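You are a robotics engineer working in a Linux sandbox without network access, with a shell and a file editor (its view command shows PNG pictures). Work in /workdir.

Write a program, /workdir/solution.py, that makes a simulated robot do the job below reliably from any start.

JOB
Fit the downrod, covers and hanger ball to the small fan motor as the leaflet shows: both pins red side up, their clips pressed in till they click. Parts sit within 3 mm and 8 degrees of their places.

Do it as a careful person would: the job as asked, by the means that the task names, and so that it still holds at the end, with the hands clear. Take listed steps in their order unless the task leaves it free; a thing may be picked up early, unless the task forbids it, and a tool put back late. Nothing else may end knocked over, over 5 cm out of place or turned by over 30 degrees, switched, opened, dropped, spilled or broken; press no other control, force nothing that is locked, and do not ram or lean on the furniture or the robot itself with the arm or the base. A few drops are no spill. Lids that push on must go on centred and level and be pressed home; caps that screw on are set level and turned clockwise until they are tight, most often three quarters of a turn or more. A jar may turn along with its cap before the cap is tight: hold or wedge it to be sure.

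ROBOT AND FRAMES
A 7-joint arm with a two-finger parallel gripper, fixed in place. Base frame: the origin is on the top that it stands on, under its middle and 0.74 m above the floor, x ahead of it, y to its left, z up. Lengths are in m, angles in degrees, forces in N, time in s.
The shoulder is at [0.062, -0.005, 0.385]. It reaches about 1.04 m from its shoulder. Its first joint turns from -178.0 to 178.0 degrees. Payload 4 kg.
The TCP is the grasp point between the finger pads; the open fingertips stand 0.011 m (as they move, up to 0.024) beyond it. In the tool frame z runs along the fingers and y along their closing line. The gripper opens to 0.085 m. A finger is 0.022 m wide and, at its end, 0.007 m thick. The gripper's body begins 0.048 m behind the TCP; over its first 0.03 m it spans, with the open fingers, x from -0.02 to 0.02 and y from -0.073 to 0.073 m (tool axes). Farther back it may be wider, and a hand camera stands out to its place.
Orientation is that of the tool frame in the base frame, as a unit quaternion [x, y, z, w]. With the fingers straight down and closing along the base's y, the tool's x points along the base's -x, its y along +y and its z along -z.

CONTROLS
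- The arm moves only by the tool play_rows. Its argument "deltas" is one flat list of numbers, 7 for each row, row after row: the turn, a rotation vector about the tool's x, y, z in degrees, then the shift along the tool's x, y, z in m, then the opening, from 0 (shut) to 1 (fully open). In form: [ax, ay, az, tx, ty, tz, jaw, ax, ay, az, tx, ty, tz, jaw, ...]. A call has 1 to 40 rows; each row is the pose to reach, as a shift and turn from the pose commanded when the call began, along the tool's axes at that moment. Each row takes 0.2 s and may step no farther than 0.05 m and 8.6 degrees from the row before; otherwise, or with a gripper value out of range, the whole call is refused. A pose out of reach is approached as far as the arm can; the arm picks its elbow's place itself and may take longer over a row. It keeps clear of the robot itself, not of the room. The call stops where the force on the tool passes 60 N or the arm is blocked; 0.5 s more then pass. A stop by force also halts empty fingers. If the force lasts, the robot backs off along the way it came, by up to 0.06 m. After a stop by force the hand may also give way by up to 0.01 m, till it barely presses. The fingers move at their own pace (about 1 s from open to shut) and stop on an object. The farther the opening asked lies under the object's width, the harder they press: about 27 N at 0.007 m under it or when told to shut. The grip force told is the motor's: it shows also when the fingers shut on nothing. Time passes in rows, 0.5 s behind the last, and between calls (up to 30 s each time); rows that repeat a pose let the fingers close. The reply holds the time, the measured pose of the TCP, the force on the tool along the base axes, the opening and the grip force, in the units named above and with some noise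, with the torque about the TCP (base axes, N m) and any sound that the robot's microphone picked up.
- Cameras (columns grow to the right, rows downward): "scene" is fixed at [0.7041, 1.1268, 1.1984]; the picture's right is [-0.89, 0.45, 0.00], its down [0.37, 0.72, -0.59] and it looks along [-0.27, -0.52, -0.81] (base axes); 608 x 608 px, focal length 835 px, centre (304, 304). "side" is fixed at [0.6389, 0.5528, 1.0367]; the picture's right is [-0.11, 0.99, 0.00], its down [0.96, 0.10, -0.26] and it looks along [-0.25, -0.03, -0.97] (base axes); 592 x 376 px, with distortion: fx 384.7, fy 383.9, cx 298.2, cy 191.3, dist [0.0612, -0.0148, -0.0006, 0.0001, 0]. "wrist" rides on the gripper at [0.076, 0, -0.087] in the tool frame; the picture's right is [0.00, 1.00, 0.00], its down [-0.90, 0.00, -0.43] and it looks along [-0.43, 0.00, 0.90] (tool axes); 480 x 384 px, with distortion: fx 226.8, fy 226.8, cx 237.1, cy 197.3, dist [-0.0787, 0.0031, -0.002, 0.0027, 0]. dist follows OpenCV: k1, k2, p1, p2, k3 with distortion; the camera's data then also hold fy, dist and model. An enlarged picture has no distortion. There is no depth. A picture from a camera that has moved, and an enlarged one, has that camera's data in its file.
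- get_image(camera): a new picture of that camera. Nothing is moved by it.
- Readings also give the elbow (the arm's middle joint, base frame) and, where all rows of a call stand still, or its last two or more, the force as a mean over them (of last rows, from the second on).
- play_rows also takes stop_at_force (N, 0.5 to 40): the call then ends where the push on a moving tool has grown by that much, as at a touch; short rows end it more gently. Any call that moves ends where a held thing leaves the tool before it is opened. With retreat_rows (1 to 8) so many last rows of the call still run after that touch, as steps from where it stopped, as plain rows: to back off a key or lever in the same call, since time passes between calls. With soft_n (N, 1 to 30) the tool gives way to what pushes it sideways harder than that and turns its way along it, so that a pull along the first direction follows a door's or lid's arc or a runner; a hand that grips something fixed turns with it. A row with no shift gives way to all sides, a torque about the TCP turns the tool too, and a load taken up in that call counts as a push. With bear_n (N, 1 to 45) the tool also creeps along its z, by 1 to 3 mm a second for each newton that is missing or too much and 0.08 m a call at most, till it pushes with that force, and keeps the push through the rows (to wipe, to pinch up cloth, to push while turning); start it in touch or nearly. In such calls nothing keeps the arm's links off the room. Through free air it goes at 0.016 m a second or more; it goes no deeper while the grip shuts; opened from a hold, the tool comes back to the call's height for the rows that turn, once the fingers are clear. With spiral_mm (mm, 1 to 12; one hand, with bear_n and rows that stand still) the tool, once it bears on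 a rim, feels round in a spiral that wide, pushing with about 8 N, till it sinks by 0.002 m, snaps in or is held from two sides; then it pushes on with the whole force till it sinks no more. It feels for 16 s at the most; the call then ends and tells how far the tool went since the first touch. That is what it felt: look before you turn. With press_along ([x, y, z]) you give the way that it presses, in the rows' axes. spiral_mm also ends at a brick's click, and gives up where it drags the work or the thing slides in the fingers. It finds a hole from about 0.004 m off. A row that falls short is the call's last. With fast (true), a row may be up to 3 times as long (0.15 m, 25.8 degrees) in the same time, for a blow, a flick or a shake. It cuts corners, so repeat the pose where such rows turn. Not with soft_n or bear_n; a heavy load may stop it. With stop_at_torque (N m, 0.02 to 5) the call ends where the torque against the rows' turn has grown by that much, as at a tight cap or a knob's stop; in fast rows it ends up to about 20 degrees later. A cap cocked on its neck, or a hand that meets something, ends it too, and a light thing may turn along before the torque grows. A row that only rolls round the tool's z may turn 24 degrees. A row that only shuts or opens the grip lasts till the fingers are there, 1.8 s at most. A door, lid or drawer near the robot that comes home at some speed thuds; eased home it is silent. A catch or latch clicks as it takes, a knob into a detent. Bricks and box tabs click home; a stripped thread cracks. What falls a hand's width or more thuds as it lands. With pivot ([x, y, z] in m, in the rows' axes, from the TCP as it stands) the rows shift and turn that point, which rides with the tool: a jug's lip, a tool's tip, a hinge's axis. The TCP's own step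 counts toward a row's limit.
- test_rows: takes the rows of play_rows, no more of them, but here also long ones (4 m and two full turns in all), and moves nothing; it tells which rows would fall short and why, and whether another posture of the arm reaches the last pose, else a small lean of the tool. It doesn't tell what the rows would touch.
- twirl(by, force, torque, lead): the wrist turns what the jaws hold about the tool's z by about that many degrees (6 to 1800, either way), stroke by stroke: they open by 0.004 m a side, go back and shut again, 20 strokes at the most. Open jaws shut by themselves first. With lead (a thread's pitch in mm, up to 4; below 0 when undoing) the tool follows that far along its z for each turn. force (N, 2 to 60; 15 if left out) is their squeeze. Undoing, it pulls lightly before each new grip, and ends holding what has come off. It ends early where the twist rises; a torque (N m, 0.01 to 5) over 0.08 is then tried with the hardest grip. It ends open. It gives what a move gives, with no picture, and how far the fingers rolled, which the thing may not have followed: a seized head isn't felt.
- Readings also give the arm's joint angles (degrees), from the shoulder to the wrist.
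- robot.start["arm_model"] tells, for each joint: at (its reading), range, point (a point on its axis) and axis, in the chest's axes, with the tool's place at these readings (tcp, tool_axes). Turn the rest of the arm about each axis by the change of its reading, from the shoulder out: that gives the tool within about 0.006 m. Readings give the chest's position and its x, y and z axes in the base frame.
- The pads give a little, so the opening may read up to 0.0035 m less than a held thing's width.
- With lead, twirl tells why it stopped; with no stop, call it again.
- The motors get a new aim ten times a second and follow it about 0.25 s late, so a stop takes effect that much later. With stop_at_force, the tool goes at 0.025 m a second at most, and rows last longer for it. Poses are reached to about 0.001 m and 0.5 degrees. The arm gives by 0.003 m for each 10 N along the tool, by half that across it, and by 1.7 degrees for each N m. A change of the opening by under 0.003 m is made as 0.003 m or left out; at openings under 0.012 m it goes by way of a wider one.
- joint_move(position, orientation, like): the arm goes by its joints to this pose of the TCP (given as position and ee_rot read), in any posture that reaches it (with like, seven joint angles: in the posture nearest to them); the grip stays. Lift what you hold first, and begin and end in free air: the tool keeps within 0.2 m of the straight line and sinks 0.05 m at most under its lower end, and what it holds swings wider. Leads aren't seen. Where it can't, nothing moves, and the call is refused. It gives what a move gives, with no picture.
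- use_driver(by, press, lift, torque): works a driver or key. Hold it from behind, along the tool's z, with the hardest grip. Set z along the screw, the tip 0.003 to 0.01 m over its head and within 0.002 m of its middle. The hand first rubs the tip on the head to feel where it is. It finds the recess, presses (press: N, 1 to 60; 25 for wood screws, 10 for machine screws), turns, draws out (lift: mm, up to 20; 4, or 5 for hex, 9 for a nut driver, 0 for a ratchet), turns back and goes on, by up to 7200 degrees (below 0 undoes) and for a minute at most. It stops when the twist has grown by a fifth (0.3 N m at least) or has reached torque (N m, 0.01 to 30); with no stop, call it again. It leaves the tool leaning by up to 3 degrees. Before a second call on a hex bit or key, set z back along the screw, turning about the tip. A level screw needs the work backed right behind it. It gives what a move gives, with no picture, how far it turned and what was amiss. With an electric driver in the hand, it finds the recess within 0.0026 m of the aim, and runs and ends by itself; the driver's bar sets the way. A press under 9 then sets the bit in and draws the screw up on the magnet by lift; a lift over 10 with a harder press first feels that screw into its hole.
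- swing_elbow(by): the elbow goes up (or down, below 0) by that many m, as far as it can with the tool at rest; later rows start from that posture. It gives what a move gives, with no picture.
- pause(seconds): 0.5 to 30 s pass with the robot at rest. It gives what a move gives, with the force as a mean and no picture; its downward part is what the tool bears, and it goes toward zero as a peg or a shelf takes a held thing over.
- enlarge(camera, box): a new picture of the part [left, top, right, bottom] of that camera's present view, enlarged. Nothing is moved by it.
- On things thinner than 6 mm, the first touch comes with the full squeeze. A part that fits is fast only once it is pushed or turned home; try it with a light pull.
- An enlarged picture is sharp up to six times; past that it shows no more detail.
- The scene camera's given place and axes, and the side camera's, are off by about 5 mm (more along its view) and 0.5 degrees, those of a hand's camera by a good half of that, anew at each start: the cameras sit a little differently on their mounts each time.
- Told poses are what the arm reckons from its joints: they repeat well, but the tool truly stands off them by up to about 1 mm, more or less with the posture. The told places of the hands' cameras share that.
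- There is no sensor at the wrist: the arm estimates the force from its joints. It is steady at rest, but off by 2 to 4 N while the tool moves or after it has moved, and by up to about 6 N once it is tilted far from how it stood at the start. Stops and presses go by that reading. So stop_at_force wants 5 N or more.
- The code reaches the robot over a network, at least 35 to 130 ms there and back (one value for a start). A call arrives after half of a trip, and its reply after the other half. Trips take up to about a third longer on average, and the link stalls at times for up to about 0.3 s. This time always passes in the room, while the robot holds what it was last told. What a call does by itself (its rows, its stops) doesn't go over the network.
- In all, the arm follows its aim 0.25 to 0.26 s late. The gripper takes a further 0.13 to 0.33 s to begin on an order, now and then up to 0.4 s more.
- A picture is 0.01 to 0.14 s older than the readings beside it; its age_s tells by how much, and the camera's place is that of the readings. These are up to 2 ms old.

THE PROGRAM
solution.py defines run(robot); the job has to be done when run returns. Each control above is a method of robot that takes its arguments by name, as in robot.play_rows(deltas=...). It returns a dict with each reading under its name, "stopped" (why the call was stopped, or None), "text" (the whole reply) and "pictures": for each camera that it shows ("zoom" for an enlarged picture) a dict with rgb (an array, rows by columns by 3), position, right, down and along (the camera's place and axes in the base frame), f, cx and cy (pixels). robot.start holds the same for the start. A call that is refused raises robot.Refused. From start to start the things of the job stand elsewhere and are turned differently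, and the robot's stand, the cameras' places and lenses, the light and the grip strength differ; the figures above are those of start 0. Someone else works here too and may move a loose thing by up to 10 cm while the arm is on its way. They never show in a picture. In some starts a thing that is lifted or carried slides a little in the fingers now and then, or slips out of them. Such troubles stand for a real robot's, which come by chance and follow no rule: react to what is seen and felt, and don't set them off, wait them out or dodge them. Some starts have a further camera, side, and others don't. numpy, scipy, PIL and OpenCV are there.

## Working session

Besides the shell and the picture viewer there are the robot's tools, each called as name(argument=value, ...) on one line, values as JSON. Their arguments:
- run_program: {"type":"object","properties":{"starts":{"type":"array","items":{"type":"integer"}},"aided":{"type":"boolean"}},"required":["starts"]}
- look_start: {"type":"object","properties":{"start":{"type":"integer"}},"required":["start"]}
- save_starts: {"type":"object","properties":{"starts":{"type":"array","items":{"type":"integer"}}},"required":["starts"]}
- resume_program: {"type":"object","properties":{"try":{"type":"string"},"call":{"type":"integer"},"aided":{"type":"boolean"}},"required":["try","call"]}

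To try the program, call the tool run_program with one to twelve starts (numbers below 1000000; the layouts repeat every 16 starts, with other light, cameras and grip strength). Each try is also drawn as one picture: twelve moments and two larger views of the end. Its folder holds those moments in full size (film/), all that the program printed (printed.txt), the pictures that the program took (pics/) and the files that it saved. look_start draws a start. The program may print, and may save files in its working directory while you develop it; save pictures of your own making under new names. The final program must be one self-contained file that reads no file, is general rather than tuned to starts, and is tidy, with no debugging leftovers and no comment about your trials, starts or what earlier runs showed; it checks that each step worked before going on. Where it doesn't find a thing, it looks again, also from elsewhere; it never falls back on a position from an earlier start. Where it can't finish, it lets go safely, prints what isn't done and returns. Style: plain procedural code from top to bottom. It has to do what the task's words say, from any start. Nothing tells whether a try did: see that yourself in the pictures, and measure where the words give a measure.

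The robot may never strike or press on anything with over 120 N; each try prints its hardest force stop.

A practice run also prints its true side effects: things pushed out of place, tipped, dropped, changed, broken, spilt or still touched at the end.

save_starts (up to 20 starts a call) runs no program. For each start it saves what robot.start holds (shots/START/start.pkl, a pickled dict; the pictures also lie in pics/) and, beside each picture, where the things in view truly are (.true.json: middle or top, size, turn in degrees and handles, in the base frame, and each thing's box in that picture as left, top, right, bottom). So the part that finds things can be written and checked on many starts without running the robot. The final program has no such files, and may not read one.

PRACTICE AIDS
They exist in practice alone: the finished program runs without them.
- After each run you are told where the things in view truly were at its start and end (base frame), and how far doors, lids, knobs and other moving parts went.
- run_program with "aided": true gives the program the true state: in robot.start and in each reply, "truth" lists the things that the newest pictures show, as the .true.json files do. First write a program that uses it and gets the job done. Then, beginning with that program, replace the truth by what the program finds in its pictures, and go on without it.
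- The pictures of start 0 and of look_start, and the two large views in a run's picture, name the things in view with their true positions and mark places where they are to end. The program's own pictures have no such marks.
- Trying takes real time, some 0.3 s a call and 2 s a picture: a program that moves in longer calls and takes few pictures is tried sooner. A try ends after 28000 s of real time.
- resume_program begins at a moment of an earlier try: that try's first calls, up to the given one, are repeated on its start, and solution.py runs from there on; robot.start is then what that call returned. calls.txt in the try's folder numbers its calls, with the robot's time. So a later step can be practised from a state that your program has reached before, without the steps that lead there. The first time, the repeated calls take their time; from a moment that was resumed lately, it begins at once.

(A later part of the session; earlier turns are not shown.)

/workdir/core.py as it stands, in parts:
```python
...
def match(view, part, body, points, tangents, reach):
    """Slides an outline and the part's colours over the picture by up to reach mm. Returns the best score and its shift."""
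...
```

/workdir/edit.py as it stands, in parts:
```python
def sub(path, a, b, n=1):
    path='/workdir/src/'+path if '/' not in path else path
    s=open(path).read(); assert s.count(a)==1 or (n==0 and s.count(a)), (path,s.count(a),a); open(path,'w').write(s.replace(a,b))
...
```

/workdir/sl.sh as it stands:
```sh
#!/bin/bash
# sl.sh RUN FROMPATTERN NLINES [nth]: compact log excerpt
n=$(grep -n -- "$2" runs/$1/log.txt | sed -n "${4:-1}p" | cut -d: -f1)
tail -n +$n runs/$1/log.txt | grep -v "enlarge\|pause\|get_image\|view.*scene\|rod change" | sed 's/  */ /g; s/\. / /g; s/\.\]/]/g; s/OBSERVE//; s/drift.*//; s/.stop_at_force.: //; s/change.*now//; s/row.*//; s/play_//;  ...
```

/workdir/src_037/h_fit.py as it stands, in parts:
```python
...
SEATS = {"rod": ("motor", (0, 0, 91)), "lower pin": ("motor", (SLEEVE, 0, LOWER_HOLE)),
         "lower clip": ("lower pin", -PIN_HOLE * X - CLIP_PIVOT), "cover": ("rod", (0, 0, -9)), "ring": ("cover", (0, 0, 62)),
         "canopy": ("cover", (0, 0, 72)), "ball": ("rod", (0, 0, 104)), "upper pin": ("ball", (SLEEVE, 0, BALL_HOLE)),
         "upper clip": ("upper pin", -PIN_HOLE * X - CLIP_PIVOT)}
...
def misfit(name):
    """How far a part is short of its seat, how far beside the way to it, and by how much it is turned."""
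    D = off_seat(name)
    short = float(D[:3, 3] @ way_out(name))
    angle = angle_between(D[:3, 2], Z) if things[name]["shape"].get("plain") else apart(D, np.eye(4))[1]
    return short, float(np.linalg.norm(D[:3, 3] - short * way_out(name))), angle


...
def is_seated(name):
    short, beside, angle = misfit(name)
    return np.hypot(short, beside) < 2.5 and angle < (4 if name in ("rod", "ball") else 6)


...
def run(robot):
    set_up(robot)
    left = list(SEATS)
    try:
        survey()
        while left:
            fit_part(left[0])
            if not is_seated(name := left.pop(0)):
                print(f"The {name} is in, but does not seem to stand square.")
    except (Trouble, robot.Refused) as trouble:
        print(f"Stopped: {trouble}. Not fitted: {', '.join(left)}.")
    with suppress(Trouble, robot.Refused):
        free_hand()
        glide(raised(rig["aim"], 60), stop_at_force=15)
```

```bash
cd /workdir && cat src/g_find.py
```

```text
# ---------------------------------------------------------------- measuring parts

SEEN = 0.55   # the agreement from which a part counts as seen


def tool_now():
    return rig["tool"] @ rig["drift"]


def pose_of(name):
    return tool_now() @ things[name]["T"] if things[name]["held"] else things[name]["T"]


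def middle_of(name):
    return carry(pose_of(name), things[name]["shape"]["bound"][0])


def bystanders(but=None):
    """What may stand between a camera and a part."""
    return [thing for name, thing in things.items() if name != but and not thing.get("lost")]


def share_in_sight(view, name):
    return len(outline(view, things[name], bystanders())[0]) / len(things[name]["shape"]["lines"])


def both_cameras(point, size):
    wrist, scene = close_up("wrist", point, size), close_up("scene", point, size)
    scene["drift"] = wrist["drift"]
    return [wrist, scene]


def frame_size(shape):
    return 2.3 * shape["bound"][1] + 20


def doubt_resting(body, spread):
    """Doubts a pose along and about the base's axes through the middle of the part."""
    return doubt(body, spread, inverse(body["T"]) @ shift(carry(body["T"], body["shape"]["bound"][0])))


def agreement(found):
    """The share of an outline that lies on edges, over several views, each counted by how much of it it shows.

    A view that agrees counts for more than one that doesn't, since something unknown may stand in that one's way."""
    weights = np.minimum(found[:, 1], 0.3) * (0.3 + found[:, 0])
    return float(found[:, 0] @ weights / max(weights.sum(), 0.15))


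def best_fit(views, bodies, free, others, searches, enough=0.75):
    """Fits the free bodies, the drift and the scene camera to pairs of views, searching wider while a body sits badly.

    Changes nothing; returns the first body's agreement, and each unknown with its fitted pose."""
    unknowns = [*free, views[1]["lens"], *(view["drift"] for view in views[::2])]
    start, best = [u["T"] for u in unknowns], None
    for search in searches:
        found = fit([(view, body) for body in bodies for view in views], unknowns, search, others)
        quality = [agreement(rows) for rows in found.reshape(len(bodies), len(views), 2)]
        if best is None or sum(quality) > sum(best[0]) + 0.03:
            best = quality, [(u, u["T"]) for u in unknowns]
        for u, T in zip(unknowns, start):
            u["T"] = T
        if min(best[0]) > enough:
            break
    return best[0][0], best[1]


def observe(views, free, fixed=()):
    """Refits the free things to the views, and the arm's drift by the fixed ones.

    Returns the agreement of the first of the free things; if that one is not seen, nothing is changed."""
    bodies = [things[name] for name in (*free, *fixed)]
    quality, fitted = best_fit(views, bodies, bodies[:len(free)], bystanders(), (0, 4, 12))
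    if quality > SEEN:
        for unknown, T in fitted:
            unknown["T"] = T
        rig["drift"] = views[0]["drift"]["T"]
    return quality


def match(view, part, body, points, tangents, reach):
    """Slides an outline and the part's colours over the picture by up to reach mm. Returns the best score and its shift."""
    steps = int(reach * pixels_per_mm(view, body))
    scores = shift_scores(view, body, *pixels_and_normals(view, body, points, tangents), steps)
    colours = patches(part, placed(body, view), eye_pose(view)[:3, 3])
    for colour, probes in colours:
        weight = 0.35 if colour == "other" else 0.6
        scores *= 1 - weight + weight * slide([colour_maps(view)[colour]] * len(probes), project(view, probes), steps)
    _, score, _, jump = cv2.minMaxLoc(scores)
    telling = part != "pin" or any(colour == "red" for colour, _ in colours)
    return score * (1.0 if telling else 0.75), np.subtract(jump, steps)


def tint(views, part, body, others):
    """How well the colours at a part's place match its own, in the views that show them."""
    matches = {}
    for view in views:
        for colour, probes in patches(part, placed(body, view), eye_pose(view)[:3, 3]):
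            probes = probes[in_sight(view, probes, others)]
            if len(probes):
                matches.setdefault(colour, []).append(sample(colour_maps(view)[colour], project(view, probes)[None]).mean())
    return float(np.mean([np.mean(values) for values in matches.values()] or [1.0]))


def redness(views, pin):
    """How red the place of a pin's red face is, in the view that shows it best, if only as a sliver."""
    probes = np.array([circle(2, z, 4)[:, :3] + 5.5 * X for z in (6.8, 7.2, 7.6)])
    facing = [view for view in views if unit(carry(inverse(placed(pin, view)), eye_pose(view)[:3, 3]))[2] > 0.03]
    return max((sample(colour_maps(view)["red"], project(view, carry(placed(pin, view), probes))).mean(axis=1).max()
                for view in facing), default=0.0)


def likeliest(views, name, guesses, resting=False):
    """Fits the most promising of these guesses at a part. Returns the best one's agreement, its likeness and itself.

    The likeness goes by the colours and, for a part that rests on the floor, by whether it touches that."""
    part, others, rated = kind(name), bystanders(name), []

    def promise(body):
        outlines = [(view, *outline(view, body, others)) for view in views]
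        return sum(match(view, part, body, points[::2], tangents[::2], 4)[0] for view, points, tangents in outlines if len(points) > 24)

    for body in sorted(guesses, key=promise, reverse=True)[:5]:
        quality, fitted = best_fit(views, [body], [body], others, (0, 5), enough=0.9)
        body["T"] = fitted[0][1]
        flipped = dict(body, T=body["T"] @ turn(X, 180))
        if part == "pin" and redness(views, flipped) > max(0.3, redness(views, body)):
            body = flipped
        afloat = np.clip(abs(floor_distance(part, body["T"])) - 2, 0, 4) if resting else 0
        rated.append((quality, (0.4 + 0.6 * tint(views, part, body, others)) * (1 - 0.06 * afloat), body))
    return max(rated, key=lambda rating: rating[0] * rating[1])


# ---------------------------------------------------------------- finding the parts

def attitudes(part, fallen):
    """For each way that a part may rest, its poses turned about the vertical."""
    found = []
    for rest in rests(part)[:None if fallen else 1]:
        upright, large = abs(rest[2, 2]) > 0.999, SHAPES[part]["bound"][1] > 50
        step = 360 if upright and part not in ("ball", "clip") else 5 if large else 12
        rolls = (0, 90, 180, 270) if part == "pin" and rest[2, 2] > 0.9 else (0,)
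        found.append([turn(Z, yaw) @ rest @ turn(X, roll) for yaw in range(0, 180 if upright and part != "clip" else 360, step) for roll in rolls])
    return found


def scan(view, part, spots, poses, reach):
    """Slides the part in each pose over the picture, up to reach mm from each spot. Returns pairs of score and pose."""
    shape, eye, found = SHAPES[part], eye_pose(view)[:3, 3], []
    for spot, pose in product(spots, poses):
        body = dict(T=shift(spot) @ pose, shape=shape, held=False)
        points, tangents = edges_from(shape, carry(inverse(body["T"]), eye))
        chosen = np.linspace(0, len(points) - 1, 130).astype(int)
        chosen = chosen[~hidden(carry(body["T"], points[chosen]), eye, shape, body["T"])]
        score, jump = match(view, part, body, points[chosen], tangents[chosen], reach)
        middle = carry(body["T"], shape["bound"][0])
        found.append((score, shift(on_plane(view, project(view, middle) + jump, middle[2]) - middle) @ body["T"]))
    return found


def best_first(found, least):
    return [T for score, T in sorted(found, key=lambda pair: -pair[0]) if score > least]


def sweep(view, part, fallen):
    """Scans all of the board and the table round it that the view shows. Returns poses, the likeliest first."""
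    found = []
    for poses in attitudes(part, fallen):
        pitch = np.clip(2600 / carry(poses[0], SHAPES[part]["skin"])[:, 2].max(), 25, 130)
        spots = carry(kit(), [(x + pitch / 2, y + pitch / 2, BOARD_TOP) for x in np.arange(-450, 450, pitch)
                              for y in np.arange(-225, 165, pitch)])
        found += scan(view, part, spots[in_picture(view, project(view, spots), -pitch / 3)], poses, 0.6 * pitch)
    return best_first(found, 0.25)


def tilts_at(name, T, fallen):
    """How a part that is seen at about T may be tilted: over the board's edge or, after a fall, propped on something."""
    middle, radius = carry(T, SHAPES[kind(name)]["bound"][0]), SHAPES[kind(name)]["bound"][1]
    edge = np.abs(carry(inverse(kit()), middle)[:2] - SHAPES["board"]["bound"][0][:2]) - [360, 160]
    astride = abs(edge.max()) < radius
    propped = fallen and kind(name) != "clip" and clearance(middle[None], [name, "board", "table"]) < 0.9 * radius
    if kind(name) == "pin":
        return [turn(np.cross(Z, T[:3, 0]), tilt) for tilt in (-6, -12, 9, 17, 24) if astride or propped]
    over_edge = [turn(kit()[:3, 1 - np.argmax(edge)], tilt) for tilt in (12, -12) if astride]
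    return over_edge + [turn(turn(Z, a)[:3, 0], tilt) for a in range(0, 360, 45) for tilt in (15, 30) if propped]


def variants(name, T, eye, fallen):
    """Guesses at a part that is seen at about T: turned about its axis, tilted, on the board or on the table."""
    part, shape, tilts = kind(name), SHAPES[kind(name)], tilts_at(name, T, fallen)
    middle, level, guesses = carry(T, shape["bound"][0]), np.eye(4), []
    spins = [turn(X, roll) for roll in (0, 90, 180, 270)] if part == "pin" else [
        turn(Z, spin) for spin in (range(0, 180, 15) if part in ("rod", "ball") else (0,))]
    lies = [(level, False)] + [(tilt, False) for tilt in tilts] + ([(level, True)] if tilts else [])
    for (tilt, on_table), spin in product(lies, spins):
        pose = turned_about(T @ spin, middle, tilt)
        for _ in range(4):
            gap = carry(pose, shape["skin"])[:, 2].min() if on_table else floor_distance(part, pose)
            pose = shift((middle - eye) * gap / (eye[2] - middle[2])) @ pose
        guesses.append(doubt_resting(dict(T=pose, shape=shape, held=False), [3, 3, 2, *[5 if tilts else 2] * 2, 8]))
    return guesses


def recognise(name, T, fallen=None):
    """Looks closely for a part at T or, if told whether it may have fallen, in any pose there. Returns whether it is found."""
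    part, shape = kind(name), SHAPES[kind(name)]
    middle = carry(T, shape["bound"][0])
    views = both_cameras(middle, frame_size(shape) + 15)
    guesses = [doubt_resting(dict(T=T, shape=shape, held=False), [3, 3, 2, 2, 2, 8])]
    if fallen is not None:
        poses = [pose for poses in attitudes(part, fallen) for pose in poses]
        rough = best_first(scan(views[0], part, [[*middle[:2], BOARD_TOP]], poses, 20), 0.15)[:4]
        guesses = [guess for pose in rough for guess in variants(name, pose, eye_pose(views[0])[:3, 3], fallen)]
    if not guesses:
        return False
    quality, likeness, body = likeliest(views, name, guesses, resting=fallen is not None)
    if part == "pin":   # the gleam along its shank passes for an edge
        nudged = [turned_about(body["T"], body["T"][:3, 3], turn(Z, yaw)) for yaw in np.linspace(-7, 7, 5)]
        quality, likeness, body = likeliest(views, name, [doubt_resting(dict(body, T=T), [2, 2, 2, 3, 3, 4]) for T in nudged], True)
    alike = max(quality * likeness, quality - 0.3) > (0.78 if part == "clip" else 0.6)
    in_view = sum(len(outline(view, body, bystanders(name))[0]) for view in views) > 0.5 * len(shape["lines"])
    if found := alike and in_view and is_vacant(name, body["T"]):
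        things[name] = dict(body, quality=quality)
    return found


def look_for(name, view, poses, fallen):
    """Looks at the part's holder and then at the first few different places of these poses. Returns whether it is found."""
    if any(recognise(name, T) for T in holder_poses(name)):
        return True
    tried = []
    for T in poses():
        middle = carry(T, SHAPES[kind(name)]["bound"][0])
        new = len(tried) < 4 and all(np.linalg.norm(middle - other) > 20 for other in tried)
        if new and is_vacant(name, T) and len(in_sight(view, middle[None], bystanders(name))):
            tried.append(middle)
            if recognise(name, T, fallen):
                return True
    return False


def search(names, near=()):
    """Looks down on the table from one place after another, first over the given points, till the parts are found."""
    missing, fallen = list(names), len(near) > 0
    lookouts = [carry(inverse(kit()), point)[:2] for point in near]
    for x, y in lookouts + [(230, -50), (-230, -50), (0, -130), (330, -150), (-330, -150), (150, 60), (-150, 60)]:
        with suppress(Trouble):
            over(x, y)
            view = mosaic()
            swept = cache(lambda part: sweep(view, part, fallen))
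            missing = [name for name in missing if not look_for(name, view, lambda: swept(kind(name)), fallen)]
        if not missing:
            return
    raise Impasse("not found: " + ", ".join(missing))
```

```bash
cd /workdir && grep -H "^DONE" runs/03[67]_*/log.txt | sed 's/runs.//; s/.log.txt:DONE//; s/_start/ /' | python3 -c "
import sys,re
from collections import defaultdict
D=defaultdict(list)
for l in sys.stdin:
    m=re.match(r'(\d+ \d+) ([a-z ]+) \[([^\]]*)\]',l); v=[float(x) for x in m[3].split()]
    D[m[2]].append((m[1][4:],v))
for k,v in D.items():
    print(k,'|',' '.join('%s:%.1f/%.0f'%(s,(x[0]**2+x[1]**2)**.5,x[2]) for s,x in v))
"; cat edit.py
```

```text
rod | 252:0.9/0 253:0.2/0 254:0.6/0 255:0.6/0 256:0.5/0 257:0.6/0 258:0.2/0 259:0.4/0 260:0.5/0 261:0.4/0 262:0.3/0 263:0.6/0 264:0.3/0 265:0.7/0 266:0.2/0 267:0.3/0 268:0.6/1 269:0.4/0 270:0.6/0 271:0.4/0 272:0.5/0 273:0.6/0 274:0.9/0 275:0.4/0
lower pin | 252:0.4/1 253:1.3/4 254:1.3/2 255:1.4/2 256:1.1/3 257:1.3/2 258:0.8/1 259:0.5/1 260:1.3/2 261:0.8/2 262:0.7/1 263:0.4/2 264:0.4/1 265:0.5/1 266:0.6/3 267:0.6/1 268:0.5/1 269:0.5/1 270:0.8/4 271:0.7/1 272:0.8/1 273:0.4/2 274:0.4/3 275:0.6/0
lower clip | 252:1.0/3 253:1.5/4 254:0.5/6 255:0.4/4 256:0.7/5 257:0.3/2 258:0.1/1 259:0.2/3 260:0.2/5 261:0.3/3 262:0.1/2 263:0.7/3 264:0.1/6 265:0.3/1 266:0.4/2 267:0.2/3 268:0.0/1 269:0.3/8 270:0.3/7 271:0.2/4 272:1.0/4 273:0.4/1 274:0.4/3 275:0.2/2
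cover | 252:0.6/0 253:2.0/1 254:1.6/0 255:1.4/0 256:0.9/0 257:1.1/0 258:1.9/1 259:0.6/0 260:1.3/0 261:1.2/0 262:0.4/0 263:1.5/0 264:1.6/1 265:2.2/1 266:1.0/0 267:1.0/0 268:0.4/0 269:1.3/0 270:1.0/0 271:0.5/0 272:0.3/0 273:1.4/0 274:1.7/0 275:1.9/1
ring | 252:0.2/0 253:1.6/0 254:1.7/1 255:0.2/0 256:0.9/1 257:0.4/0 258:1.2/0 259:0.4/1 260:0.5/0 261:0.6/0 262:1.9/0 263:1.0/0 264:0.7/0 265:0.4/1 266:0.9/1 267:0.5/0 268:0.2/0 269:0.4/0 270:1.3/1 271:1.1/0 272:0.5/1 273:1.1/0 274:0.4/0 275:0.4/0
canopy | 252:0.5/0 253:0.9/1 254:1.3/1 255:1.4/0 256:1.3/1 257:1.0/0 258:0.4/0 259:0.5/0 260:1.1/1 261:1.4/0 262:0.7/1 263:1.1/1 264:1.5/1 265:1.0/1 266:1.1/0 267:1.2/0 268:0.3/0 269:1.1/1 270:0.7/0 271:0.8/0 272:0.8/1 273:1.0/0 274:0.9/1 275:1.9/0
ball | 252:0.9/0 253:1.9/1 254:1.3/1 255:1.8/0 257:2.3/0 258:1.1/0 259:1.7/0 260:0.3/0 261:1.3/1 262:1.9/0 263:1.9/0 264:1.6/0 265:1.4/0 266:1.4/0 267:1.2/0 268:0.5/0 269:1.3/0 270:0.9/0 271:1.5/0 272:0.9/0 273:2.0/2 274:0.8/1 275:0.4/1
upper pin | 252:0.9/1 253:0.6/3 254:0.8/1 255:0.7/2 257:0.6/1 258:0.9/1 259:1.3/3 260:1.0/2 261:1.6/2 262:0.6/2 263:0.5/1 264:0.7/1 265:0.5/2 266:0.4/3 267:1.0/2 268:0.6/1 269:0.6/1 270:0.4/4 271:0.4/2 272:0.7/2 273:0.9/3 274:0.6/1 275:0.7/1
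upper clip | 252:0.3/0 253:1.3/3 254:0.3/1 255:0.5/1 257:0.1/1 258:0.9/1 259:0.1/3 260:0.7/1 261:0.6/2 262:0.3/1 263:0.1/2 264:0.1/0 265:0.1/1 266:0.1/2 267:0.5/0 268:0.2/1 269:0.2/1 270:0.1/1 271:0.2/2 272:0.2/1 273:0.1/1 274:0.1/1 275:1.1/2
def sub(path, a, b, n=1):
    path='/workdir/src/'+path if '/' not in path else path
    s=open(path).read(); assert s.count(a)==1 or (n==0 and s.count(a)), (path,s.count(a),a); open(path,'w').write(s.replace(a,b))
def redef(path, name, text):
    """replace a top-level function"""
    import re
    path='/workdir/src/'+path; s=open(path).read()
    m=re.search(r'^def %s\(.*?(?=^\S|\Z)'%name, s, re.S|re.M); 
    a=s.index('def %s('%name); m=re.compile(r'\n(?=\S)').search(s,a+4); b=m.end() if m else len(s)
    open(path,'w').write(s[:a]+(text.strip('\n')+('\n\n\n' if m else '\n') if text else '')+s[b:])
```

```bash
cd /workdir && cat src/e_plan.py
```

```text
# ---------------------------------------------------------------- choosing grips

# How a part may rest on a level top, as turns about its y: first as it is needed, then ever farther from that.
TILTS = dict(rod=(0, 90), pin=(-6.6, 90), clip=(0, 90, -90), cover=(0, 96.5), ring=(0,), canopy=(0, 51, 180), ball=(0, 103, 180))


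def kind(name):
    return name.split()[-1]


def grounded(part, T):
    """The part turned as T turns it, with its middle over the origin and its lowest point level with that."""
    middle = carry(T, SHAPES[part]["bound"][0])
    return shift(-middle[0], -middle[1], -carry(T, SHAPES[part]["skin"])[:, 2].min()) @ T


def rests(part):
    return [grounded(part, turn(Y, tilt)) for tilt in TILTS[part]]


def grip(rotation, point, across, depth, width, opening, cost=0.0, makeshift=False):
    """A way to hold a part: the point, in the part's frame, lies so far across the pads and so deep between them.

    A makeshift grip only serves to bring the part to a better place."""
    pinch = np.array([across, 0, fingertip(width) - depth])
    return dict(T=shift(point) @ rotation @ shift(-pinch), pinch=pinch, width=width, opening=opening, cost=cost,
                makeshift=makeshift, tight=False)


def present_grip(name):
    """The grip in which the held part is seen to be."""
    return dict(things[name]["way"], T=inverse(things[name]["T"]), slack=1.0)


def head_grip(roll, side, lean, depth, skew=0, outward=0.0):
    """By two sides of a pin's head, the pads ending flush with it or so much farther out."""
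    flush = 11 - (5 - depth * np.sin(np.radians(lean))) / np.cos(np.radians(lean))
    return grip(turn(X, roll) @ hand_turn(90 - 90 * side + skew, side * lean), (5.5 + outward, 0, 0), -side * flush * (lean >= 0),
                depth, (14 if roll % 180 else 12) + abs(skew) / 11, 24 + abs(skew) / 8,
                abs(lean) / 4 - 4 * depth + 5 * abs(skew) + 10 * outward, skew != 0)


def pin_grips():
    """By two sides of the head; by the head's ends, over the shank; or by the shank."""
    ways = []
    for roll, side in product((0, 90, 180, 270), (1, -1)):
        for lean, depth, skew in product((-45, -35, -25, -12, 0, 10, 18, 25, 35, 50), (3, 1.5, 0, -1.5), (0, -25, 25)):
            ways.append(head_grip(roll, side, lean, depth, skew))
        for lean, across in product((0, 15, 25, 35, 45, 55, 65), (-9, -6, -1, 1, 6, 9)):
            ways.append(grip(turn(X, roll + (90 - lean if roll % 180 else lean)) @ hand_turn(90 * side), (5.5, 0, 0), across,
                             -4.3 if lean == 45 else -3.7, 11, 22, 20 + abs(lean - 40) / 2 + abs(across), True))
        for lean, low in product((-35, -45, -55), (-2.5, -1.5)):
            ways.append(grip(turn(X, roll) @ hand_turn(90 - 90 * side, side * lean), carry(turn(X, roll), (-21, 0, low)),
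                             -11 * side, 0, 6, 20, 60 + low))
    for roll, side, lean, along, depth in product(range(0, 360, 15), (1, -1), (-40, -20, 0, 20, 40), (-14, -22, -32), (3, 1.2)):
        ways.append(grip(turn(X, roll) @ hand_turn(90 - 90 * side, side * lean), (along, 0, 0), 8 * side * np.sign(lean),
                         depth, 6, 16, 130 + abs(lean) / 2 - along - 5 * depth, True))
    return ways


def rolling_grips():
    """By the outer end of the head of a pin in its hole, which leaves room to roll the hand with it.

    Such a pin can't pop out, so the pads need not be square to the head."""
    ways = []
    for aslant, lean, roll, side in product((0, 15, -15, 30, -30), (18, 25, 10, 35), (0, 90, 180, 270), (1, -1)):
        way = head_grip(roll, side, lean, 2.5, outward=3.5)
        ways.append(dict(way, T=turn(X, aslant) @ way["T"], width=way["width"] + abs(aslant) / 12, opening=21 + abs(aslant) / 10,
                         cost=way["cost"] + 3 * abs(aslant)))
    return ways


def clip_grips():
    """By the faces of the loop, with a corner of the pads, from the side to which it bulges."""
    ways = []
    for side, lean, y, z in product((1, -1), (0, 12, 25, 32, 40), (-6, -2, 1, 2.5, 3.5, 4.5, 5.5), (27, 29, 31, 32.5, 34)):
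        way = grip(hand_turn(90 * side, side * lean), (0, y, z), -11 * side, 0, WIRE, 13)
        across, _, along = carry(inverse(way["T"]), SHAPES["clip"]["lines"][:, :3]).T
        ways.append(dict(way, cost=40 - np.sum((np.abs(across) < 11) & (along < fingertip(WIRE)))))
    return ways


def loop_pinches():
    """Ways to come down round the outer part of a clip's loop, for which there is room even beside the rod."""
    return [grip(hand_turn(90 * side, side * lean), (0, y, 33), -11 * side, 0, 7, 7.5, 10 * y + lean / 3)
            for y, lean, side in product((4.5, 5.5, 6.5), (12, 25, 32, 40), (1, -1))]


def fingertip_presses(slant, gap):
    """Ways to set the fingertips, so far apart, on a clip's loop, whose top lies at this slant from the pin's axis."""
    top = CLIP_PIVOT + np.linalg.norm(CLIP_TOP - CLIP_PIVOT) * Z
    ways = [grip(hand_turn(90 + 90 * side, side * lean), top, -across * side, 0, gap, gap, 3 * lean + across + 6 * (side < 0))
            for lean, across, side in product((0, 4, 7, 10), (0, 4, 7), (1, -1))]
    return [dict(way, T=turned_about(way["T"], CLIP_PIVOT, turn(X, slant))) for way in ways]


@cache
def grips(part):
    """The ways to hold a part, the best first. Tight ones, for want of room, open less and go nearer to things."""
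    around, steep, across = range(0, 360, 15), (-55, -45, -35, 35, 45), (-115, -90, -65, 65, 90, 115)
    if part == "rod":
        ways = [grip(hand_turn(a, lean), (0, 0, 136), 0, 12, 21.3, 40, abs(lean) + abs(wrapped(a, 180)) / 3)
                for a in around for lean in (0, -12, -24)]
        ways += [grip(hand_turn(a, lean), (0, 0, 128), 0, 1.5, 21.3, 36, 90) for a in range(0, 360, 5) for lean in steep]
        ways += [grip(hand_turn(a, lean), (0, 0, 76), 0, 3, 21.3, 36, 150, True) for a in range(0, 360, 10) for lean in across]
    elif part == "ball":
        # its neck has flats, and is apt to spin in a grip on their corners
        ways = [grip(hand_turn(a, lean), (0, 0, 41), 0, 11, 32, 50, abs(lean) + 3 * (a % 30))
                for a in around for lean in (0, -12, -24)]
        ways += [grip(hand_turn(a, lean), (0, 0, 39), 0, 6, 32, 50, 40 + abs(lean) + 3 * (a % 30))
                 for a in around for lean in steep]
        ways += [grip(hand_turn(a, lean), (0, 0, 17), 0, 4, 45.5, 64, 200, True) for a in around for lean in (-135, -145, 135, 145)]
        ways += [grip(hand_turn(a, lean), (0, 0, 33), 0, 5, 32, 50, 150, True) for a in around for lean in across]
    elif part == "cover":
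        ways = [grip(hand_turn(a, lean), (0, 0, 74.5), -4, 8, 36, 56, abs(lean + 42)) for a in around for lean in (-42, -50)]
        ways += [grip(hand_turn(a, lean), (0, 0, 75), 0, 5, 36, 56, 150, True) for a in around for lean in across]
    elif part == "ring":
        ways = [grip(hand_turn(a, lean), (0, 0, 2), -10.5, 0.5, 58, 76, abs(lean + 44)) for a in around for lean in (-44, -52)]
    elif part == "canopy":
        ways = [grip(turn(Z, a) @ turn(Y, 16) @ hand_turn(side, lean), carry(turn(Z, a), (56.5, 0, 45)), 0, 7, 3.8, 20, abs(lean))
                for a in around for side in (90, 270) for lean in (0, -15)]
    elif part == "clip":
        ways = clip_grips()
    else:
        ways = pin_grips()
    ways += [dict(way, opening=way["width"] + 6, cost=way["cost"] + 250, tight=True) for way in ways if part != "clip"]
    return sorted(ways, key=lambda way: way["cost"])


def floor_distance(part, T):
    """How far a part at T is off the board and the table; below zero, how deep it is in them."""
    points = carry(inverse(kit()) @ T, SHAPES[part]["skin"])
    return float(min(SHAPES["board"]["distance"](points).min(), points[:, 2].min()))


def hand_room(T, width, without):
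    return clearance(carry(T, hand_shape(width)["skin"]), without)


def points_down(T):
    return T[2, 2] < -0.45


def above(T, height, way):
    """The tool's pose from which it comes down on T in the plane of its pads; under an overhang, at last along its fingers."""
    along = min(height, 45) if way.get("ducks") else 0
    return shift((height - along) * unit(Z - T[2, 1] * T[:3, 1])) @ T @ shift(0, 0, -along)


def awkwardness(T):
    """How strained the arm's easiest posture is; much more near a pose to which no way was found before."""
    strains = [abs(q[2]) + 0.15 * abs(q[4]) + 0.15 * abs(q[6]) + 2 * max(0, 25 - q[3]) + np.abs(beyond_range(q, 15)).sum()
               for q in postures(T, rig["joints"])]
    return min(strains, default=np.inf) + 300 * sum(sum(apart(T, pose)) < 20 for pose in rig["barred"])


def cost_of_taking(name, way, pose, margin=0.0):
    """How awkward it is for the open hand to come down on the part at this pose; infinite if it can't."""
    T = pose @ way["T"]
    if not (points_down(T) and in_reach(T, 6 + 3 * margin) and in_reach(above(T, 45, way), 6 + 3 * margin)):
        return np.inf
    gap, margin = floor_distance(kind(name), pose), margin - 0.6 * way["tight"]
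    T = shift(0, 0, -gap * (abs(gap) < 2.5)) @ T   # a part that seems all but to touch the floor does
    clear = (min(hand_room(T, w, [name]) for w in (way["width"], way["opening"])) > 1.0 + margin
             and hand_room(T, way["opening"], [name, "board", "table"]) > 2.5 + margin
             and all(hand_room(above(T, h, way), way["opening"], [name]) > 4 + 3 * min(margin, 0) for h in range(15, 200, 18)))
    return way["cost"] + max(awkwardness(T), awkwardness(above(T, 45, way))) if clear else np.inf


def cheapest(options, cost, tries):
    """The first few options whose cost is finite, as pairs of cost and option, the cheapest first."""
    rated = ((c, option) for option in options if np.isfinite(c := cost(option)))
    return sorted(islice(rated, tries), key=lambda pair: pair[0])


def cost_of_fitting(name, way, goal, known):
    """How awkward it is to bring the part through the goal's poses with this grip; infinite if it can't be done."""
    tools, slack = [pose @ way["T"] for pose in goal["poses"]], way.get("slack", 0.0)
    key = tuple(np.round(tools[0].ravel(), 2))
    if key not in known:
        clear = not way["makeshift"] and all(points_down(T) and in_reach(T, 6 - 3 * slack) for T in tools)
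        clear = clear and all(hand_room(T, way["width"], [name]) > 0.6 - slack for T in tools)
        clear = clear and hand_room(tools[0], way["width"] + 3.5, [name]) > -0.7 - slack
        known[key] = max(awkwardness(T) for T in tools) if clear else np.inf
    return goal["cost"] + known[key]


def is_vacant(name, T):
    """Whether nothing else is known to be where this part would be."""
    column = carry(T, SHAPES[kind(name)]["bound"][0]) + np.outer(range(-8, 9, 4), Z)
    return clearance(column, [name, "board", "table", "holders"]) > 2


def holder_poses(name):
    """The poses that the part would have in the kit's holders for it, as far as these are empty."""
    poses = dict(rod=[shift(*ROD_HOLDER, BOARD_TOP) @ turn(Z, 25)],
                 clip=[shift(*block, 13.7) @ shift(-CLIP_FOOT) for block in CLIP_BLOCKS])
    return [kit() @ T for T in poses.get(kind(name), []) if is_vacant(name, kit() @ T)]


def safety(point):
    """How far a point is from where a dropped part would do harm: the table's edge, the motor's rim or a waiting clip."""
    x, y, _ = carry(inverse(kit()), point)
    clips = [np.linalg.norm((thing["T"][:3, 3] - point)[:2]) for name, thing in things.items()
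             if kind(name) == "clip" and not thing["held"]]
    return min(y - TABLE_EDGE, np.hypot(x, y) - 75, 1.5 * min(clips, default=np.inf) + 20, 115)


def free_spots(name):
    """Open places on the board, in easy reach, the roomiest first."""
    spots = []
    for x, y in product(range(-320, 321, 20), range(-140, 81, 20)):
        spot = carry(kit(), [x, y, BOARD_TOP])
        room = clearance(spot[None] + [0, 0, 12], [name, "board", "table"])
        far = np.linalg.norm((spot - rig["arm"]["points"][0])[:2]) / rig["arm"]["span"]
        if room > things[name]["shape"]["bound"][1] + 8:
            way_there = np.linalg.norm(spot - pose_of(name)[:3, 3])
            spots.append((min(room, safety(spot) - 20) - 300 * max(0, abs(far - 0.72) - 0.1) - 0.05 * way_there, spot))
    apart_spots = []
    for _, spot in sorted(spots, key=lambda pair: -pair[0]):
        if all(np.linalg.norm(spot - other) > 55 for other in apart_spots):
            apart_spots.append(spot)
    return apart_spots


def places(name, rest):
    """For each spot, the poses in which the part may be laid down so. An upright rod or clip goes into its holder."""
    if kind(name) == "clip" and rest[2, 2] > 0.999:
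        return [[T, turned_about(T, carry(T, CLIP_FOOT), turn(Z, 180))] for T in holder_poses(name)]
    spots = [T[:3, 3] for T in holder_poses(name) if rest[2, 2] > 0.999] + free_spots(name)[:8]
    return [[shift(spot) @ turn(Z, yaw) @ rest for yaw in range(0, 360, 20)] for spot in spots]


def clears_floor(part, rest, way):
    T = rest @ way["T"]
    return points_down(T) and (part == "clip" or carry(T, hand_shape(way["opening"])["skin"])[:, 2].min() > 0.4)


def plan_taking(name, goals, relay=True, more_ways=()):
    """A grip and the goal that it leads to; or, failing that, a grip and a place to lay the part down first.

    A held part keeps its grip. Returns None if there is no plan."""
    part, pose, known = kind(name), pose_of(name), {}
    ways = sorted([*grips(part), *more_ways], key=lambda way: way["cost"])

    def best_goal(way):
        return min(((cost_of_fitting(name, way, goal, known), goal) for goal in goals), key=lambda pair: pair[0])

    def taking(at, rest, tries):
        """The grips that can take the part at a pose and then fit it or, given a rest, lay it down so."""
        in_hand = at is pose and things[name]["held"]

        def cost(way):
            if not points_down(at @ way["T"]) or rest is not None and not clears_floor(part, rest, way):
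                return np.inf
            onward = best_goal(way)[0] if rest is None else 0.0
            return onward if in_hand or np.isinf(onward) else onward + cost_of_taking(name, way, at)
        return cheapest([present_grip(name)] if in_hand else ways, cost, tries)

    for _, way in taking(pose, None, 24):
        return way, best_goal(way)[1], None
    if not relay or not any(np.isfinite(best_goal(way)[0]) for way in ways):
        return None
    upright, *fallen = rests(part)[:1 if part in ("rod", "clip") else 2]
    steps = [(upright, None), (grounded(part, pose), upright)]
    for rest, next_rest in steps + [step for T in fallen for step in ((T, upright), (grounded(part, pose), T))]:
        firsts = taking(pose, rest, 40)
        for poses in places(name, rest) if firsts else []:
            plans = []
            for place in poses:
                for cost, (first, way) in cheapest(firsts, lambda f: cost_of_taking(name, f[1], place, -0.8), 1):
                    cost += first + 0.4 * apart(pose, place)[1]
                    plans += [(cost + onward, way, place) for onward, _ in taking(place, next_rest, 1)]
            if plans:
                _, way, place = min(plans, key=lambda plan: plan[0])
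                return way, None, place
    return None
```

```bash
cd /workdir && cat > e1.py <<'E'
from edit import *
sub('h_fit.py','''"ring": ("cover", (0, 0, 62)),
         "canopy": ("cover", (0, 0, 72)),''','''"ring": ("rod", (0, 0, 53)),
         "canopy": ("rod", (0, 0, 63)),''')
sub('h_fit.py','return np.hypot(short, beside) < 2.5 and angle','return abs(short) < 2.5 and beside < 3 and angle')
sub('h_fit.py','if not is_seated(name := left.pop(0)):','if misfit(name := left.pop(0))[2] > 8:')
E
python3 e1.py; ./sl.sh 037_start269 ">> find_hole lower clip" 50 | cut -c1-200; python3 -m t.seq 037_start269 60 | grep clip | cut -c1-200 | head -20
```

```text
>> find_hole lower clip
 #198  {6} t 283.6 [-19.8 26.6 147.6] [90.3 30.4 179.9] F [1 0.7 0.6] w 1.2 
 v96 ok ['lower clip', 'lower pin', 'rod'] ['motor'] 0.94 [[0.91, 0.14], [0.96, 0.4]]  lower clip  [-19.6 0.2 101.6] [1 -0 -0.1] misfit [4.9 0.5 0.1]
 lower pin  [16.4 0.3 106.3] [0.1 0.3 -0.2] misfit [0.1 0.7 1]
>> click_home lower clip
>> press_down lower clip 9.389164307797188
 #202  t 287.1 [-21 26.5 146.9] [90.3 30.4 179.8] F [2 0.8 0.5] w 1.2 
 #203  t 288.1 [-20.4 27.1 145.6] [90.3 30.4 179.9] F [1 0.8 1.1] w 1.2 
 #204  t 289.1 [-20.3 25.6 144.5] [90.3 30.4 179.9] F [1.9 0.4 -0.2] w 1.2 
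 #205  t 290.2 [-20.6 27.2 144.1] [90.2 30.5 179.7] F [1.8 -0.3 1.6] w 1.2 
 #206  t 291.2 [-19.7 27.5 143.6] [90.2 30.8 179.7] F [1.2 0.6 4.2] w 1.2 
 #207  t 292.4 [-20.3 27 143.7] [90.3 30.7 179.6] F [1.4 1.7 5] w 1.2 
 #208  t 293.4 [-20.3 27 143.3] [90.3 30.8 179.6] F [1.3 2.4 7.2] w 1.2 
 #209  t 294.3 [-20.2 27.1 143.2] [90.3 30.9 179.6] F [1.1 2.8 8.8] w 1.2 
 #210  t 295.3 [-19.9 27.9 142.2] [90.3 30.8 179.5] F [1 3.8 10.7] w 1.2 
 #211  t 296.5 [-19 27.8 141.6] [90.3 30.8 179.5] F [0.8 4.8 12.8] w 1.2 
 #212  t 297.6 [-19.9 27.9 141.2] [90.2 30.7 179.2] F [1.8 5.9 13.3] w 1.2 
 #213  t 298.8 [-19.7 27.4 140.3] [90.1 30.8 179.3] F [0.6 7.7 13.7] w 1.2 {'heard': 'snap'} 
 #214  t 300.6 [-19.7 27.1 140.8] [90.1 30.7 179.7] F [1.5 1.1 1.1] w 1.6 
 #215  t 301.6 [-20 27 141] [90.2 30.7 179.6] F [3.5 0.8 0.5] w 1.6 
 v98 ok ['lower pin', 'rod'] ['motor'] 0.89 [[0.87, 0.57], [0.91, 0.75]]  lower pin  [16 0.9 106.7] [1.9 -0.3 -4] misfit [-0.3 0.6 4.1]
 #219  {8} t 304.7 [-20.2 25.2 142.5] [90.1 27.3 179.5] F [2.7 2.1 1.3] w 1.2 
 v100 ok ['lower pin', 'rod'] ['motor'] 0.90 [[0.89, 0.57], [0.91, 0.75]]  lower pin  [16 1 106.5] [2 -0.2 -1.1] misfit [-0.3 0.8 1.5]
>> let_go lower clip
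 #223  t 307.9 [-21.5 23.7 142.3] [90.1 27.3 -179.8] F [-1 0.8 2.2] w 5.6 
 #224  {10} t 309.7 [-20.9 27.9 159.1] [90 27.3 -179.9] F [0.1 -0.8 -0.6] w 6.0 
 #225  t 312.0 [-41.3 55.2 196.4] [90.1 27.2 -179.9] F [0.1 0.4 -0.7] w 6.0 
>> inspect_clip lower clip
 #226  t 315.2 [-41.5 55.6 310.6] [90.1 27.2 179.8] F [-0.3 0.1 -1.2] w 6.0 
 #227 joint t 318.8 [100.9 -57.2 394.3] [127.2 50.4 165.9] F [0.5 2.1 2.5] w 6.0 [28 17 0 113 91 14 67]
 #228 joint t 322.2 [-62.1 -0.9 310.1] [-179 25.4 180] F [1.7 0.3 0.9] w 6.0 [23 11 18 120 144 -34 68]
 #229  t 324.0 [-62.2 -0.8 191.4] [-179 25.1 180] F [-0.9 0.4 1.5] w 6.0 
 v102 ok ['motor'] [] 0.86 [[0.88, 0.71], [0.85, 0.76]]  motor  [-0.5 -0.4 0] [0.6 0 0] 
 v104LIKELIEST lower clip of 5 q 0.91 colour 1.00 [-20.7 -0.5 96.9] [-3.4 0.1 -0.3] cpu 1
 ok ['lower clip', 'lower pin', 'rod'] ['motor'] 0.91 [[0.86, 0.9], [0.96, 0.31]]  lower clip  [-20.8 -0.6 96.7] [-7 -0.1 -0.5] misfit [-0.1 0.3 7.6]
 lower pin  [15.4 -0.1 106.3] [0.6 0.4 0.4] misfit [-0 0.7 0.6]
DONE lower clip [-0.1 0.3 7.6] [-20.8 -0.6 96.7] [-7 -0.1 -0.5]
==== checkpoint lower clip call 234
PLAN cover cpu 7 ('[-6.4 -3.7 88.6] [30 -42 180]', 'w 36 cost 0', 'direct short 0 roll 0')
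>> pick cover
90 bring_in lower clip down(-0,1,167)y45 t0 pin(1,1,107)y45 t0 clip(-20,4,141)y46 t0 moto(-0,1,66)y45 t0
92 bring_in lower clip down(-0,1,167)y45 t0 pin(1,1,107)y45 t0 clip(-19,4,138)y46 t1 moto(-0,1,66)y45 t0
94 bring_in lower clip down(-0,1,167)y45 t0 pin(1,1,107)y45 t0 clip(-19,4,135)y46 t1 moto(-0,1,66)y45 t0
96 find_hole lower clip down(-0,1,167)y45 t0 pin(1,1,107)y45 t0 clip(-19,4,122)y46 t1 moto(-0,1,66)y45 t0
98 press_down lower clip  down(-0,1,167)y45 t0 pin(-0,1,107)y47 t4 clip(-20,4,117)y42 t5 moto(-0,1,66)y45 t0
100 press_down lower clip  down(-0,1,167)y45 t0 pin(-0,1,107)y47 t1 clip(-20,4,118)y42 t2 moto(-0,1,66)y45 t0
102 inspect_clip lower cli down(-0,1,167)y45 t0 pin(-0,1,107)y45 t0 clip(-20,4,117)y40 t0 moto(-0,1,66)y45 t0
112 bring_in cover down(-0,1,167)y45 t0 pin(-0,1,107)y45 t0 cove(-0,1,311)y41 t1 clip(-20,4,117)y40 t0 moto(-0,1,66)y45 t0
114 bring_in cover down(-0,1,167)y45 t0 pin(-0,1,107)y45 t0 cove(-0,1,311)y40 t1 clip(-20,4,117)y40 t0 moto(-0,1,66)y45 t0
116 bring_in cover down(-0,1,167)y45 t0 pin(-0,1,107)y45 t0 cove(-0,1,294)y41 t1 clip(-20,4,117)y40 t0 moto(-0,1,66)y45 t0
118 bring_in cover down(-0,1,167)y45 t0 pin(-0,1,107)y45 t0 cove(-0,1,289)y40 t1 clip(-20,4,117)y40 t0 moto(-0,1,66)y45 t0
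120 slide_home cover down(-0,1,167)y45 t0 pin(-0,1,107)y45 t0 cove(-0,1,127)y40 t1 clip(-20,4,117)y40 t0 moto(-0,1,66)y45 t0
122 let_go cover down(-0,1,167)y45 t0 pin(-0,1,107)y45 t0 cove(-0,1,126)y40 t0 clip(-20,4,117)y40 t0 moto(-0,1,66)y45 t0
132 bring_in ring down(-0,1,167)y45 t0 pin(-0,1,107)y45 t0 cove(-0,1,126)y40 t0 ring(-2,1,269)y156 t0 clip(-20,4,117)y40 t0 moto(-0,1,66)y45 t0
136 bring_in ring down(-0,1,167)y45 t0 pin(-0,1,107)y45 t0 cove(-0,1,126)y40 t0 ring(4,1,253)y155 t0 clip(-20,4,117)y40 t0 moto(-0,1,66)y45 t0
138 bring_in ring down(-0,1,167)y45 t0 pin(-0,1,107)y45 t0 cove(-0,1,126)y40 t0 ring(2,0,188)y155 t1 clip(-20,4,117)y40 t0 moto(-0,1,66)y45 t0
140 slide_home ring down(-0,1,167)y45 t0 pin(-0,1,107)y45 t0 cove(-0,1,126)y40 t0 ring(-0,1,150)y155 t1 clip(-20,4,117)y40 t0 moto(-0,1,66)y45 t0
142 let_go ring down(-0,1,167)y45 t0 pin(-0,1,107)y45 t0 cove(-0,1,126)y40 t0 ring(-0,1,149)y155 t0 clip(-20,4,117)y40 t0 moto(-0,1,66)y45 t0
150 bring_in canopy down(-0,1,167)y45 t0 pin(-0,1,107)y45 t0 cove(-0,1,126)y40 t0 ring(-0,1,149)y155 t0 cano(-0,1,291)y-17 t0 clip(-20,4,117)y40 t0 moto(-0,1,66)y45 t0
154 bring_in canopy down(-0,1,167)y45 t0 pin(-0,1,107)y45 t0 cove(-0,1,126)y40 t0 ring(-0,1,149)y155 t0 cano(1,1,274)y-17 t0 clip(-20,4,117)y40 t0 moto(-0,1,66)y45 t0
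```

```bash
cd /workdir && python3 -m t.seq 037_start264 60 | grep "lower cl" | cut -c1-200 | head -20;  ./sl.sh 037_start264 ">> find_hole lower clip" 36 | cut -c1-200; python3 -m t.endst 033 036 | cut -c1-170
```

```text
102 bring_in lower clip down(-2,1,167)y45 t0 pin(-2,1,107)y45 t0 clip(-21,3,142)y45 t0 moto(-1,2,66)y45 t0
104 bring_in lower clip down(-2,1,167)y45 t0 pin(-2,1,107)y45 t0 clip(-21,4,138)y45 t0 moto(-1,2,66)y45 t0
106 bring_in lower clip down(-2,1,167)y45 t0 pin(-2,1,107)y45 t0 clip(-21,4,136)y45 t0 moto(-1,2,66)y45 t0
108 find_hole lower clip down(-2,1,167)y45 t0 pin(-2,1,107)y45 t0 clip(-21,4,123)y45 t0 moto(-1,2,66)y45 t0
110 press_down lower clip  down(-1,0,167)y45 t0 pin(-2,1,107)y46 t4 clip(-21,4,117)y41 t4 moto(-1,0,66)y45 t0
112 press_down lower clip  down(-1,0,167)y45 t0 pin(-2,1,107)y47 t1 clip(-21,4,117)y41 t1 moto(-1,0,66)y45 t0
114 inspect_clip lower cli down(-1,0,167)y45 t0 pin(-1,0,107)y45 t1 clip(-21,4,117)y40 t1 moto(-1,0,66)y45 t0
>> find_hole lower clip
 #245  {6} t 358.8 [-20 27 150] [89.3 32.1 179.9] F [1.8 -1.1 0.5] w 1.3 
 v108 ok ['lower clip', 'lower pin', 'rod'] ['motor'] 0.97 [[0.96, 0.16], [0.97, 0.69]]  lower clip  [-20.2 -0.2 102.6] [-0.4 0.4 -0.1] misfit [6.3 0.6 0.7]
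 lower pin  [16.2 0.3 106] [-0.1 -0 -1.1] misfit [-0 1 1.2]
>> click_home lower clip
>> press_down lower clip 10.847577419450033
 #249  t 362.1 [-20.4 28 148.4] [89.3 32.1 179.9] F [2.6 -1.5 -0.3] w 1.3 
 #250  t 363.0 [-20.7 27.8 147.2] [89.3 32.1 179.9] F [1.6 -1 0.6] w 1.3 
 #251  t 364.0 [-20.7 27.7 146.3] [89.3 32.1 179.9] F [1.9 -1.1 -0.4] w 1.3 
 #252  t 364.9 [-20.8 27.8 145.3] [89.3 32.1 179.9] F [2.1 -0.7 -0] w 1.3 
 #253  t 365.9 [-19.7 27.4 144.6] [89.4 32.2 179.9] F [1.8 -0.3 4.4] w 1.3 
 #254  t 366.8 [-20.6 27.5 144.5] [89.4 32.3 179.8] F [2.5 0.3 4.7] w 1.3 
 #255  t 367.8 [-20 28.2 143.9] [89.4 32.3 179.8] F [1.8 1.1 6.2] w 1.3 
 #256  t 368.7 [-19.9 28.3 143.6] [89.3 32.3 179.5] F [1.9 2.6 8.4] w 1.3 
 #257  t 369.9 [-20.2 28.4 142.6] [89.5 32.2 179.6] F [2 3.2 8.5] w 1.3 
 #258  t 371.0 [-19.8 28.3 142.1] [89.5 32.2 179.6] F [1.2 4.2 11] w 1.3 
 #259  t 372.2 [-19.9 28.7 140.9] [89.4 32.3 179.4] F [2.2 4.3 11.2] w 1.3 {'heard': 'snap'} 
 #260  t 373.5 [-19.9 28.7 141] [89.5 32.2 179.8] F [2.4 0.6 2.9] w 1.3 
 #261  t 374.5 [-20 28.5 141.1] [89.5 32.1 179.7] F [2.8 1.2 2.5] w 1.3 
 v110 ok ['lower pin', 'rod'] ['motor'] 0.93 [[0.91, 0.59], [0.96, 0.82]]  lower pin  [16 1.1 106.4] [1.6 -0.5 -4.4] misfit [-0.2 1 4.6]
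 #265  {8} t 377.4 [-20.2 25.6 143.2] [89.4 28.1 179.6] F [1.3 3.1 3.5] w 1.3 
 v112 ok ['lower pin', 'rod'] ['motor'] 0.91 [[0.92, 0.58], [0.91, 0.83]]  lower pin  [15.9 1.1 106.2] [1.8 -0.2 -1] misfit [-0.3 1.1 1.9]
>> let_go lower clip
 #269  t 380.8 [-20.2 25.9 143.3] [89.3 28.1 179.8] F [0.5 0.1 1] w 5.2 
 #270  {10} t 382.5 [-21.3 28.7 159.1] [89.4 28 179.7] F [2.3 -0.7 -0.3] w 5.2 
 #271  t 384.9 [-41.7 55.4 196.2] [89.3 28.1 179.8] F [1.2 -0.6 0.1] w 5.2 
>> inspect_clip lower clip
 #272  t 388.5 [-41.1 56.3 310.5] [89.5 28 179.7] F [2.5 -0.6 -0.1] w 5.2 
 #273 joint t 393.0 [67.5 -106.3 386.9] [131.2 51.6 178.4] F [0.8 0.2 -0] w 5.2 [56 21 39 113 72 8 84]
 #274 joint t 397.3 [-62.3 -0.6 309.8] [-179.9 25.3 -179.9] F [1.1 -1.9 0] w 5.2 [25 11 20 121 144 -34 67]
033_start236 | pinL(0,0,107) y+1 t12 | clipL(-20,3,117) y+2 t0 | ball(-1,-4,220) y+5 t2 | pinU(-1,-5,227) y+5 t4 | clipU(-21,-1,237) y+2 t4
033_start237 | pinL(-0,1,107) y-1 t3 | clipL(-21,4,118) y-2 t3 | ball(-4,-5,220) y+59 t3 | pinU(-11,23,180) y-27 t139 | -
033_start238 | pinL(0,0,107) y+0 t0 | clipL(-20,3,117) y-7 t0 | - | - | -
033_start239 | pinL(1,0,107) y+0 t0 | clipL(-19,3,118) y-1 t0 | ball(0,-1,220) y+1 t0 | pinU(1,-1,227) y+1 t0 | clipU(-20,2,237) y+2 t0
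033_start240 | pinL(0,0,107) y+0 t2 | clipL(-20,4,117) y-5 t4 | ball(-1,0,220) y+1 t0 | pinU(0,0,227) y+1 t1 | clipU(-21,3,237) y+1 t1
033_start241 | pinL(0,0,107) y+0 t0 | clipL(-20,3,118) y-7 t0 | ball(0,0,220) y+0 t0 | pinU(1,0,227) y+0 t0 | clipU(-20,3,237) y+1 t0
033_start242 | pinL(0,0,107) y+0 t1 | clipL(-20,3,117) y-3 t0 | ball(0,0,220) y-1 t0 | pinU(0,0,227) y-1 t0 | clipU(-20,3,237) y-2 t0
033_start243 | pinL(0,-0,107) y+0 t19 | clipL(-21,5,117) y+0 t11 | ball(0,-0,220) y-1 t0 | pinU(0,-0,227) y-1 t0 | clipU(-20,3,237) y-3 t0
033_start244 | pinL(1,1,107) y+0 t0 | clipL(-21,4,118) y-1 t1 | ball(0,0,220) y+0 t0 | pinU(1,1,227) y+0 t0 | clipU(-20,4,237) y+1 t0
033_start245 | pinL(0,0,107) y+0 t1 | clipL(-21,4,118) y+2 t1 | ball(0,0,220) y+1 t0 | pinU(0,0,227) y+1 t0 | clipU(-20,3,237) y+1 t0
033_start246 | pinL(-0,0,107) y+0 t1 | clipL(-21,2,117) y+4 t0 | ball(-1,0,220) y+2 t0 | pinU(-0,0,227) y+2 t1 | clipU(-21,3,237) y+2 t1
033_start247 | pinL(0,-1,107) y+1 t1 | clipL(-21,3,118) y+7 t0 | ball(-1,-1,220) y+2 t0 | pinU(-1,-1,227) y+2 t0 | clipU(-22,2,237) y+3 t0
036_start252 | pinL(0,-0,107) y+0 t0 | clipL(-21,2,117) y+2 t0 | ball(-1,-1,220) y-1 t0 | pinU(-1,-1,227) y-1 t0 | clipU(-21,4,237) y+0 t0
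036_start253 | pinL(0,0,107) y+1 t6 | clipL(-21,4,118) y+0 t1 | ball(-1,1,220) y+3 t0 | pinU(-1,1,227) y+3 t0 | clipU(-21,3,237) y+2 t0
036_start254 | pinL(0,0,107) y+0 t1 | clipL(-20,3,117) y-3 t1 | ball(-1,0,220) y+1 t0 | pinU(0,-1,227) y+1 t0 | clipU(-21,3,237) y+1 t0
036_start255 | pinL(0,0,107) y+0 t0 | clipL(-20,3,117) y-1 t0 | ball(0,0,220) y+2 t0 | pinU(0,0,227) y+2 t0 | clipU(-21,2,237) y+1 t0
036_start256 | pinL(0,0,107) y+0 t0 | clipL(-20,3,117) y-2 t0 | - | - | -
036_start257 | pinL(0,0,107) y+0 t0 | clipL(-21,3,117) y+1 t0 | ball(-1,0,220) y+1 t0 | pinU(-1,0,227) y+2 t0 | clipU(-21,2,237) y+1 t0
036_start258 | pinL(0,0,107) y+0 t0 | clipL(-20,3,117) y+1 t0 | ball(-1,0,220) y+1 t0 | pinU(0,0,227) y+1 t0 | clipU(-20,3,237) y+2 t0
036_start259 | pinL(0,-0,107) y+0 t5 | clipL(-20,4,117) y-4 t5 | ball(0,-0,220) y+0 t0 | pinU(0,-0,227) y-1 t0 | clipU(-20,3,237) y-3 t0
036_start260 | pinL(1,1,107) y+0 t0 | clipL(-19,4,117) y-6 t0 | ball(-1,1,220) y+1 t0 | pinU(1,1,227) y+1 t0 | clipU(-19,4,237) y+0 t0
036_start261 | pinL(0,0,107) y+0 t1 | clipL(-20,3,117) y+2 t0 | ball(-1,1,220) y+1 t0 | pinU(0,0,227) y+1 t1 | clipU(-20,3,237) y+2 t1
036_start262 | pinL(0,0,107) y+0 t1 | clipL(-21,4,117) y+2 t1 | ball(-1,-1,220) y+2 t0 | pinU(0,0,227) y+2 t0 | clipU(-21,2,237) y+2 t0
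036_start263 | pinL(0,0,107) y+0 t1 | clipL(-20,3,117) y-3 t1 | ball(-1,0,220) y-1 t0 | pinU(-1,0,227) y-1 t0 | clipU(-21,3,237) y-2 t0
```

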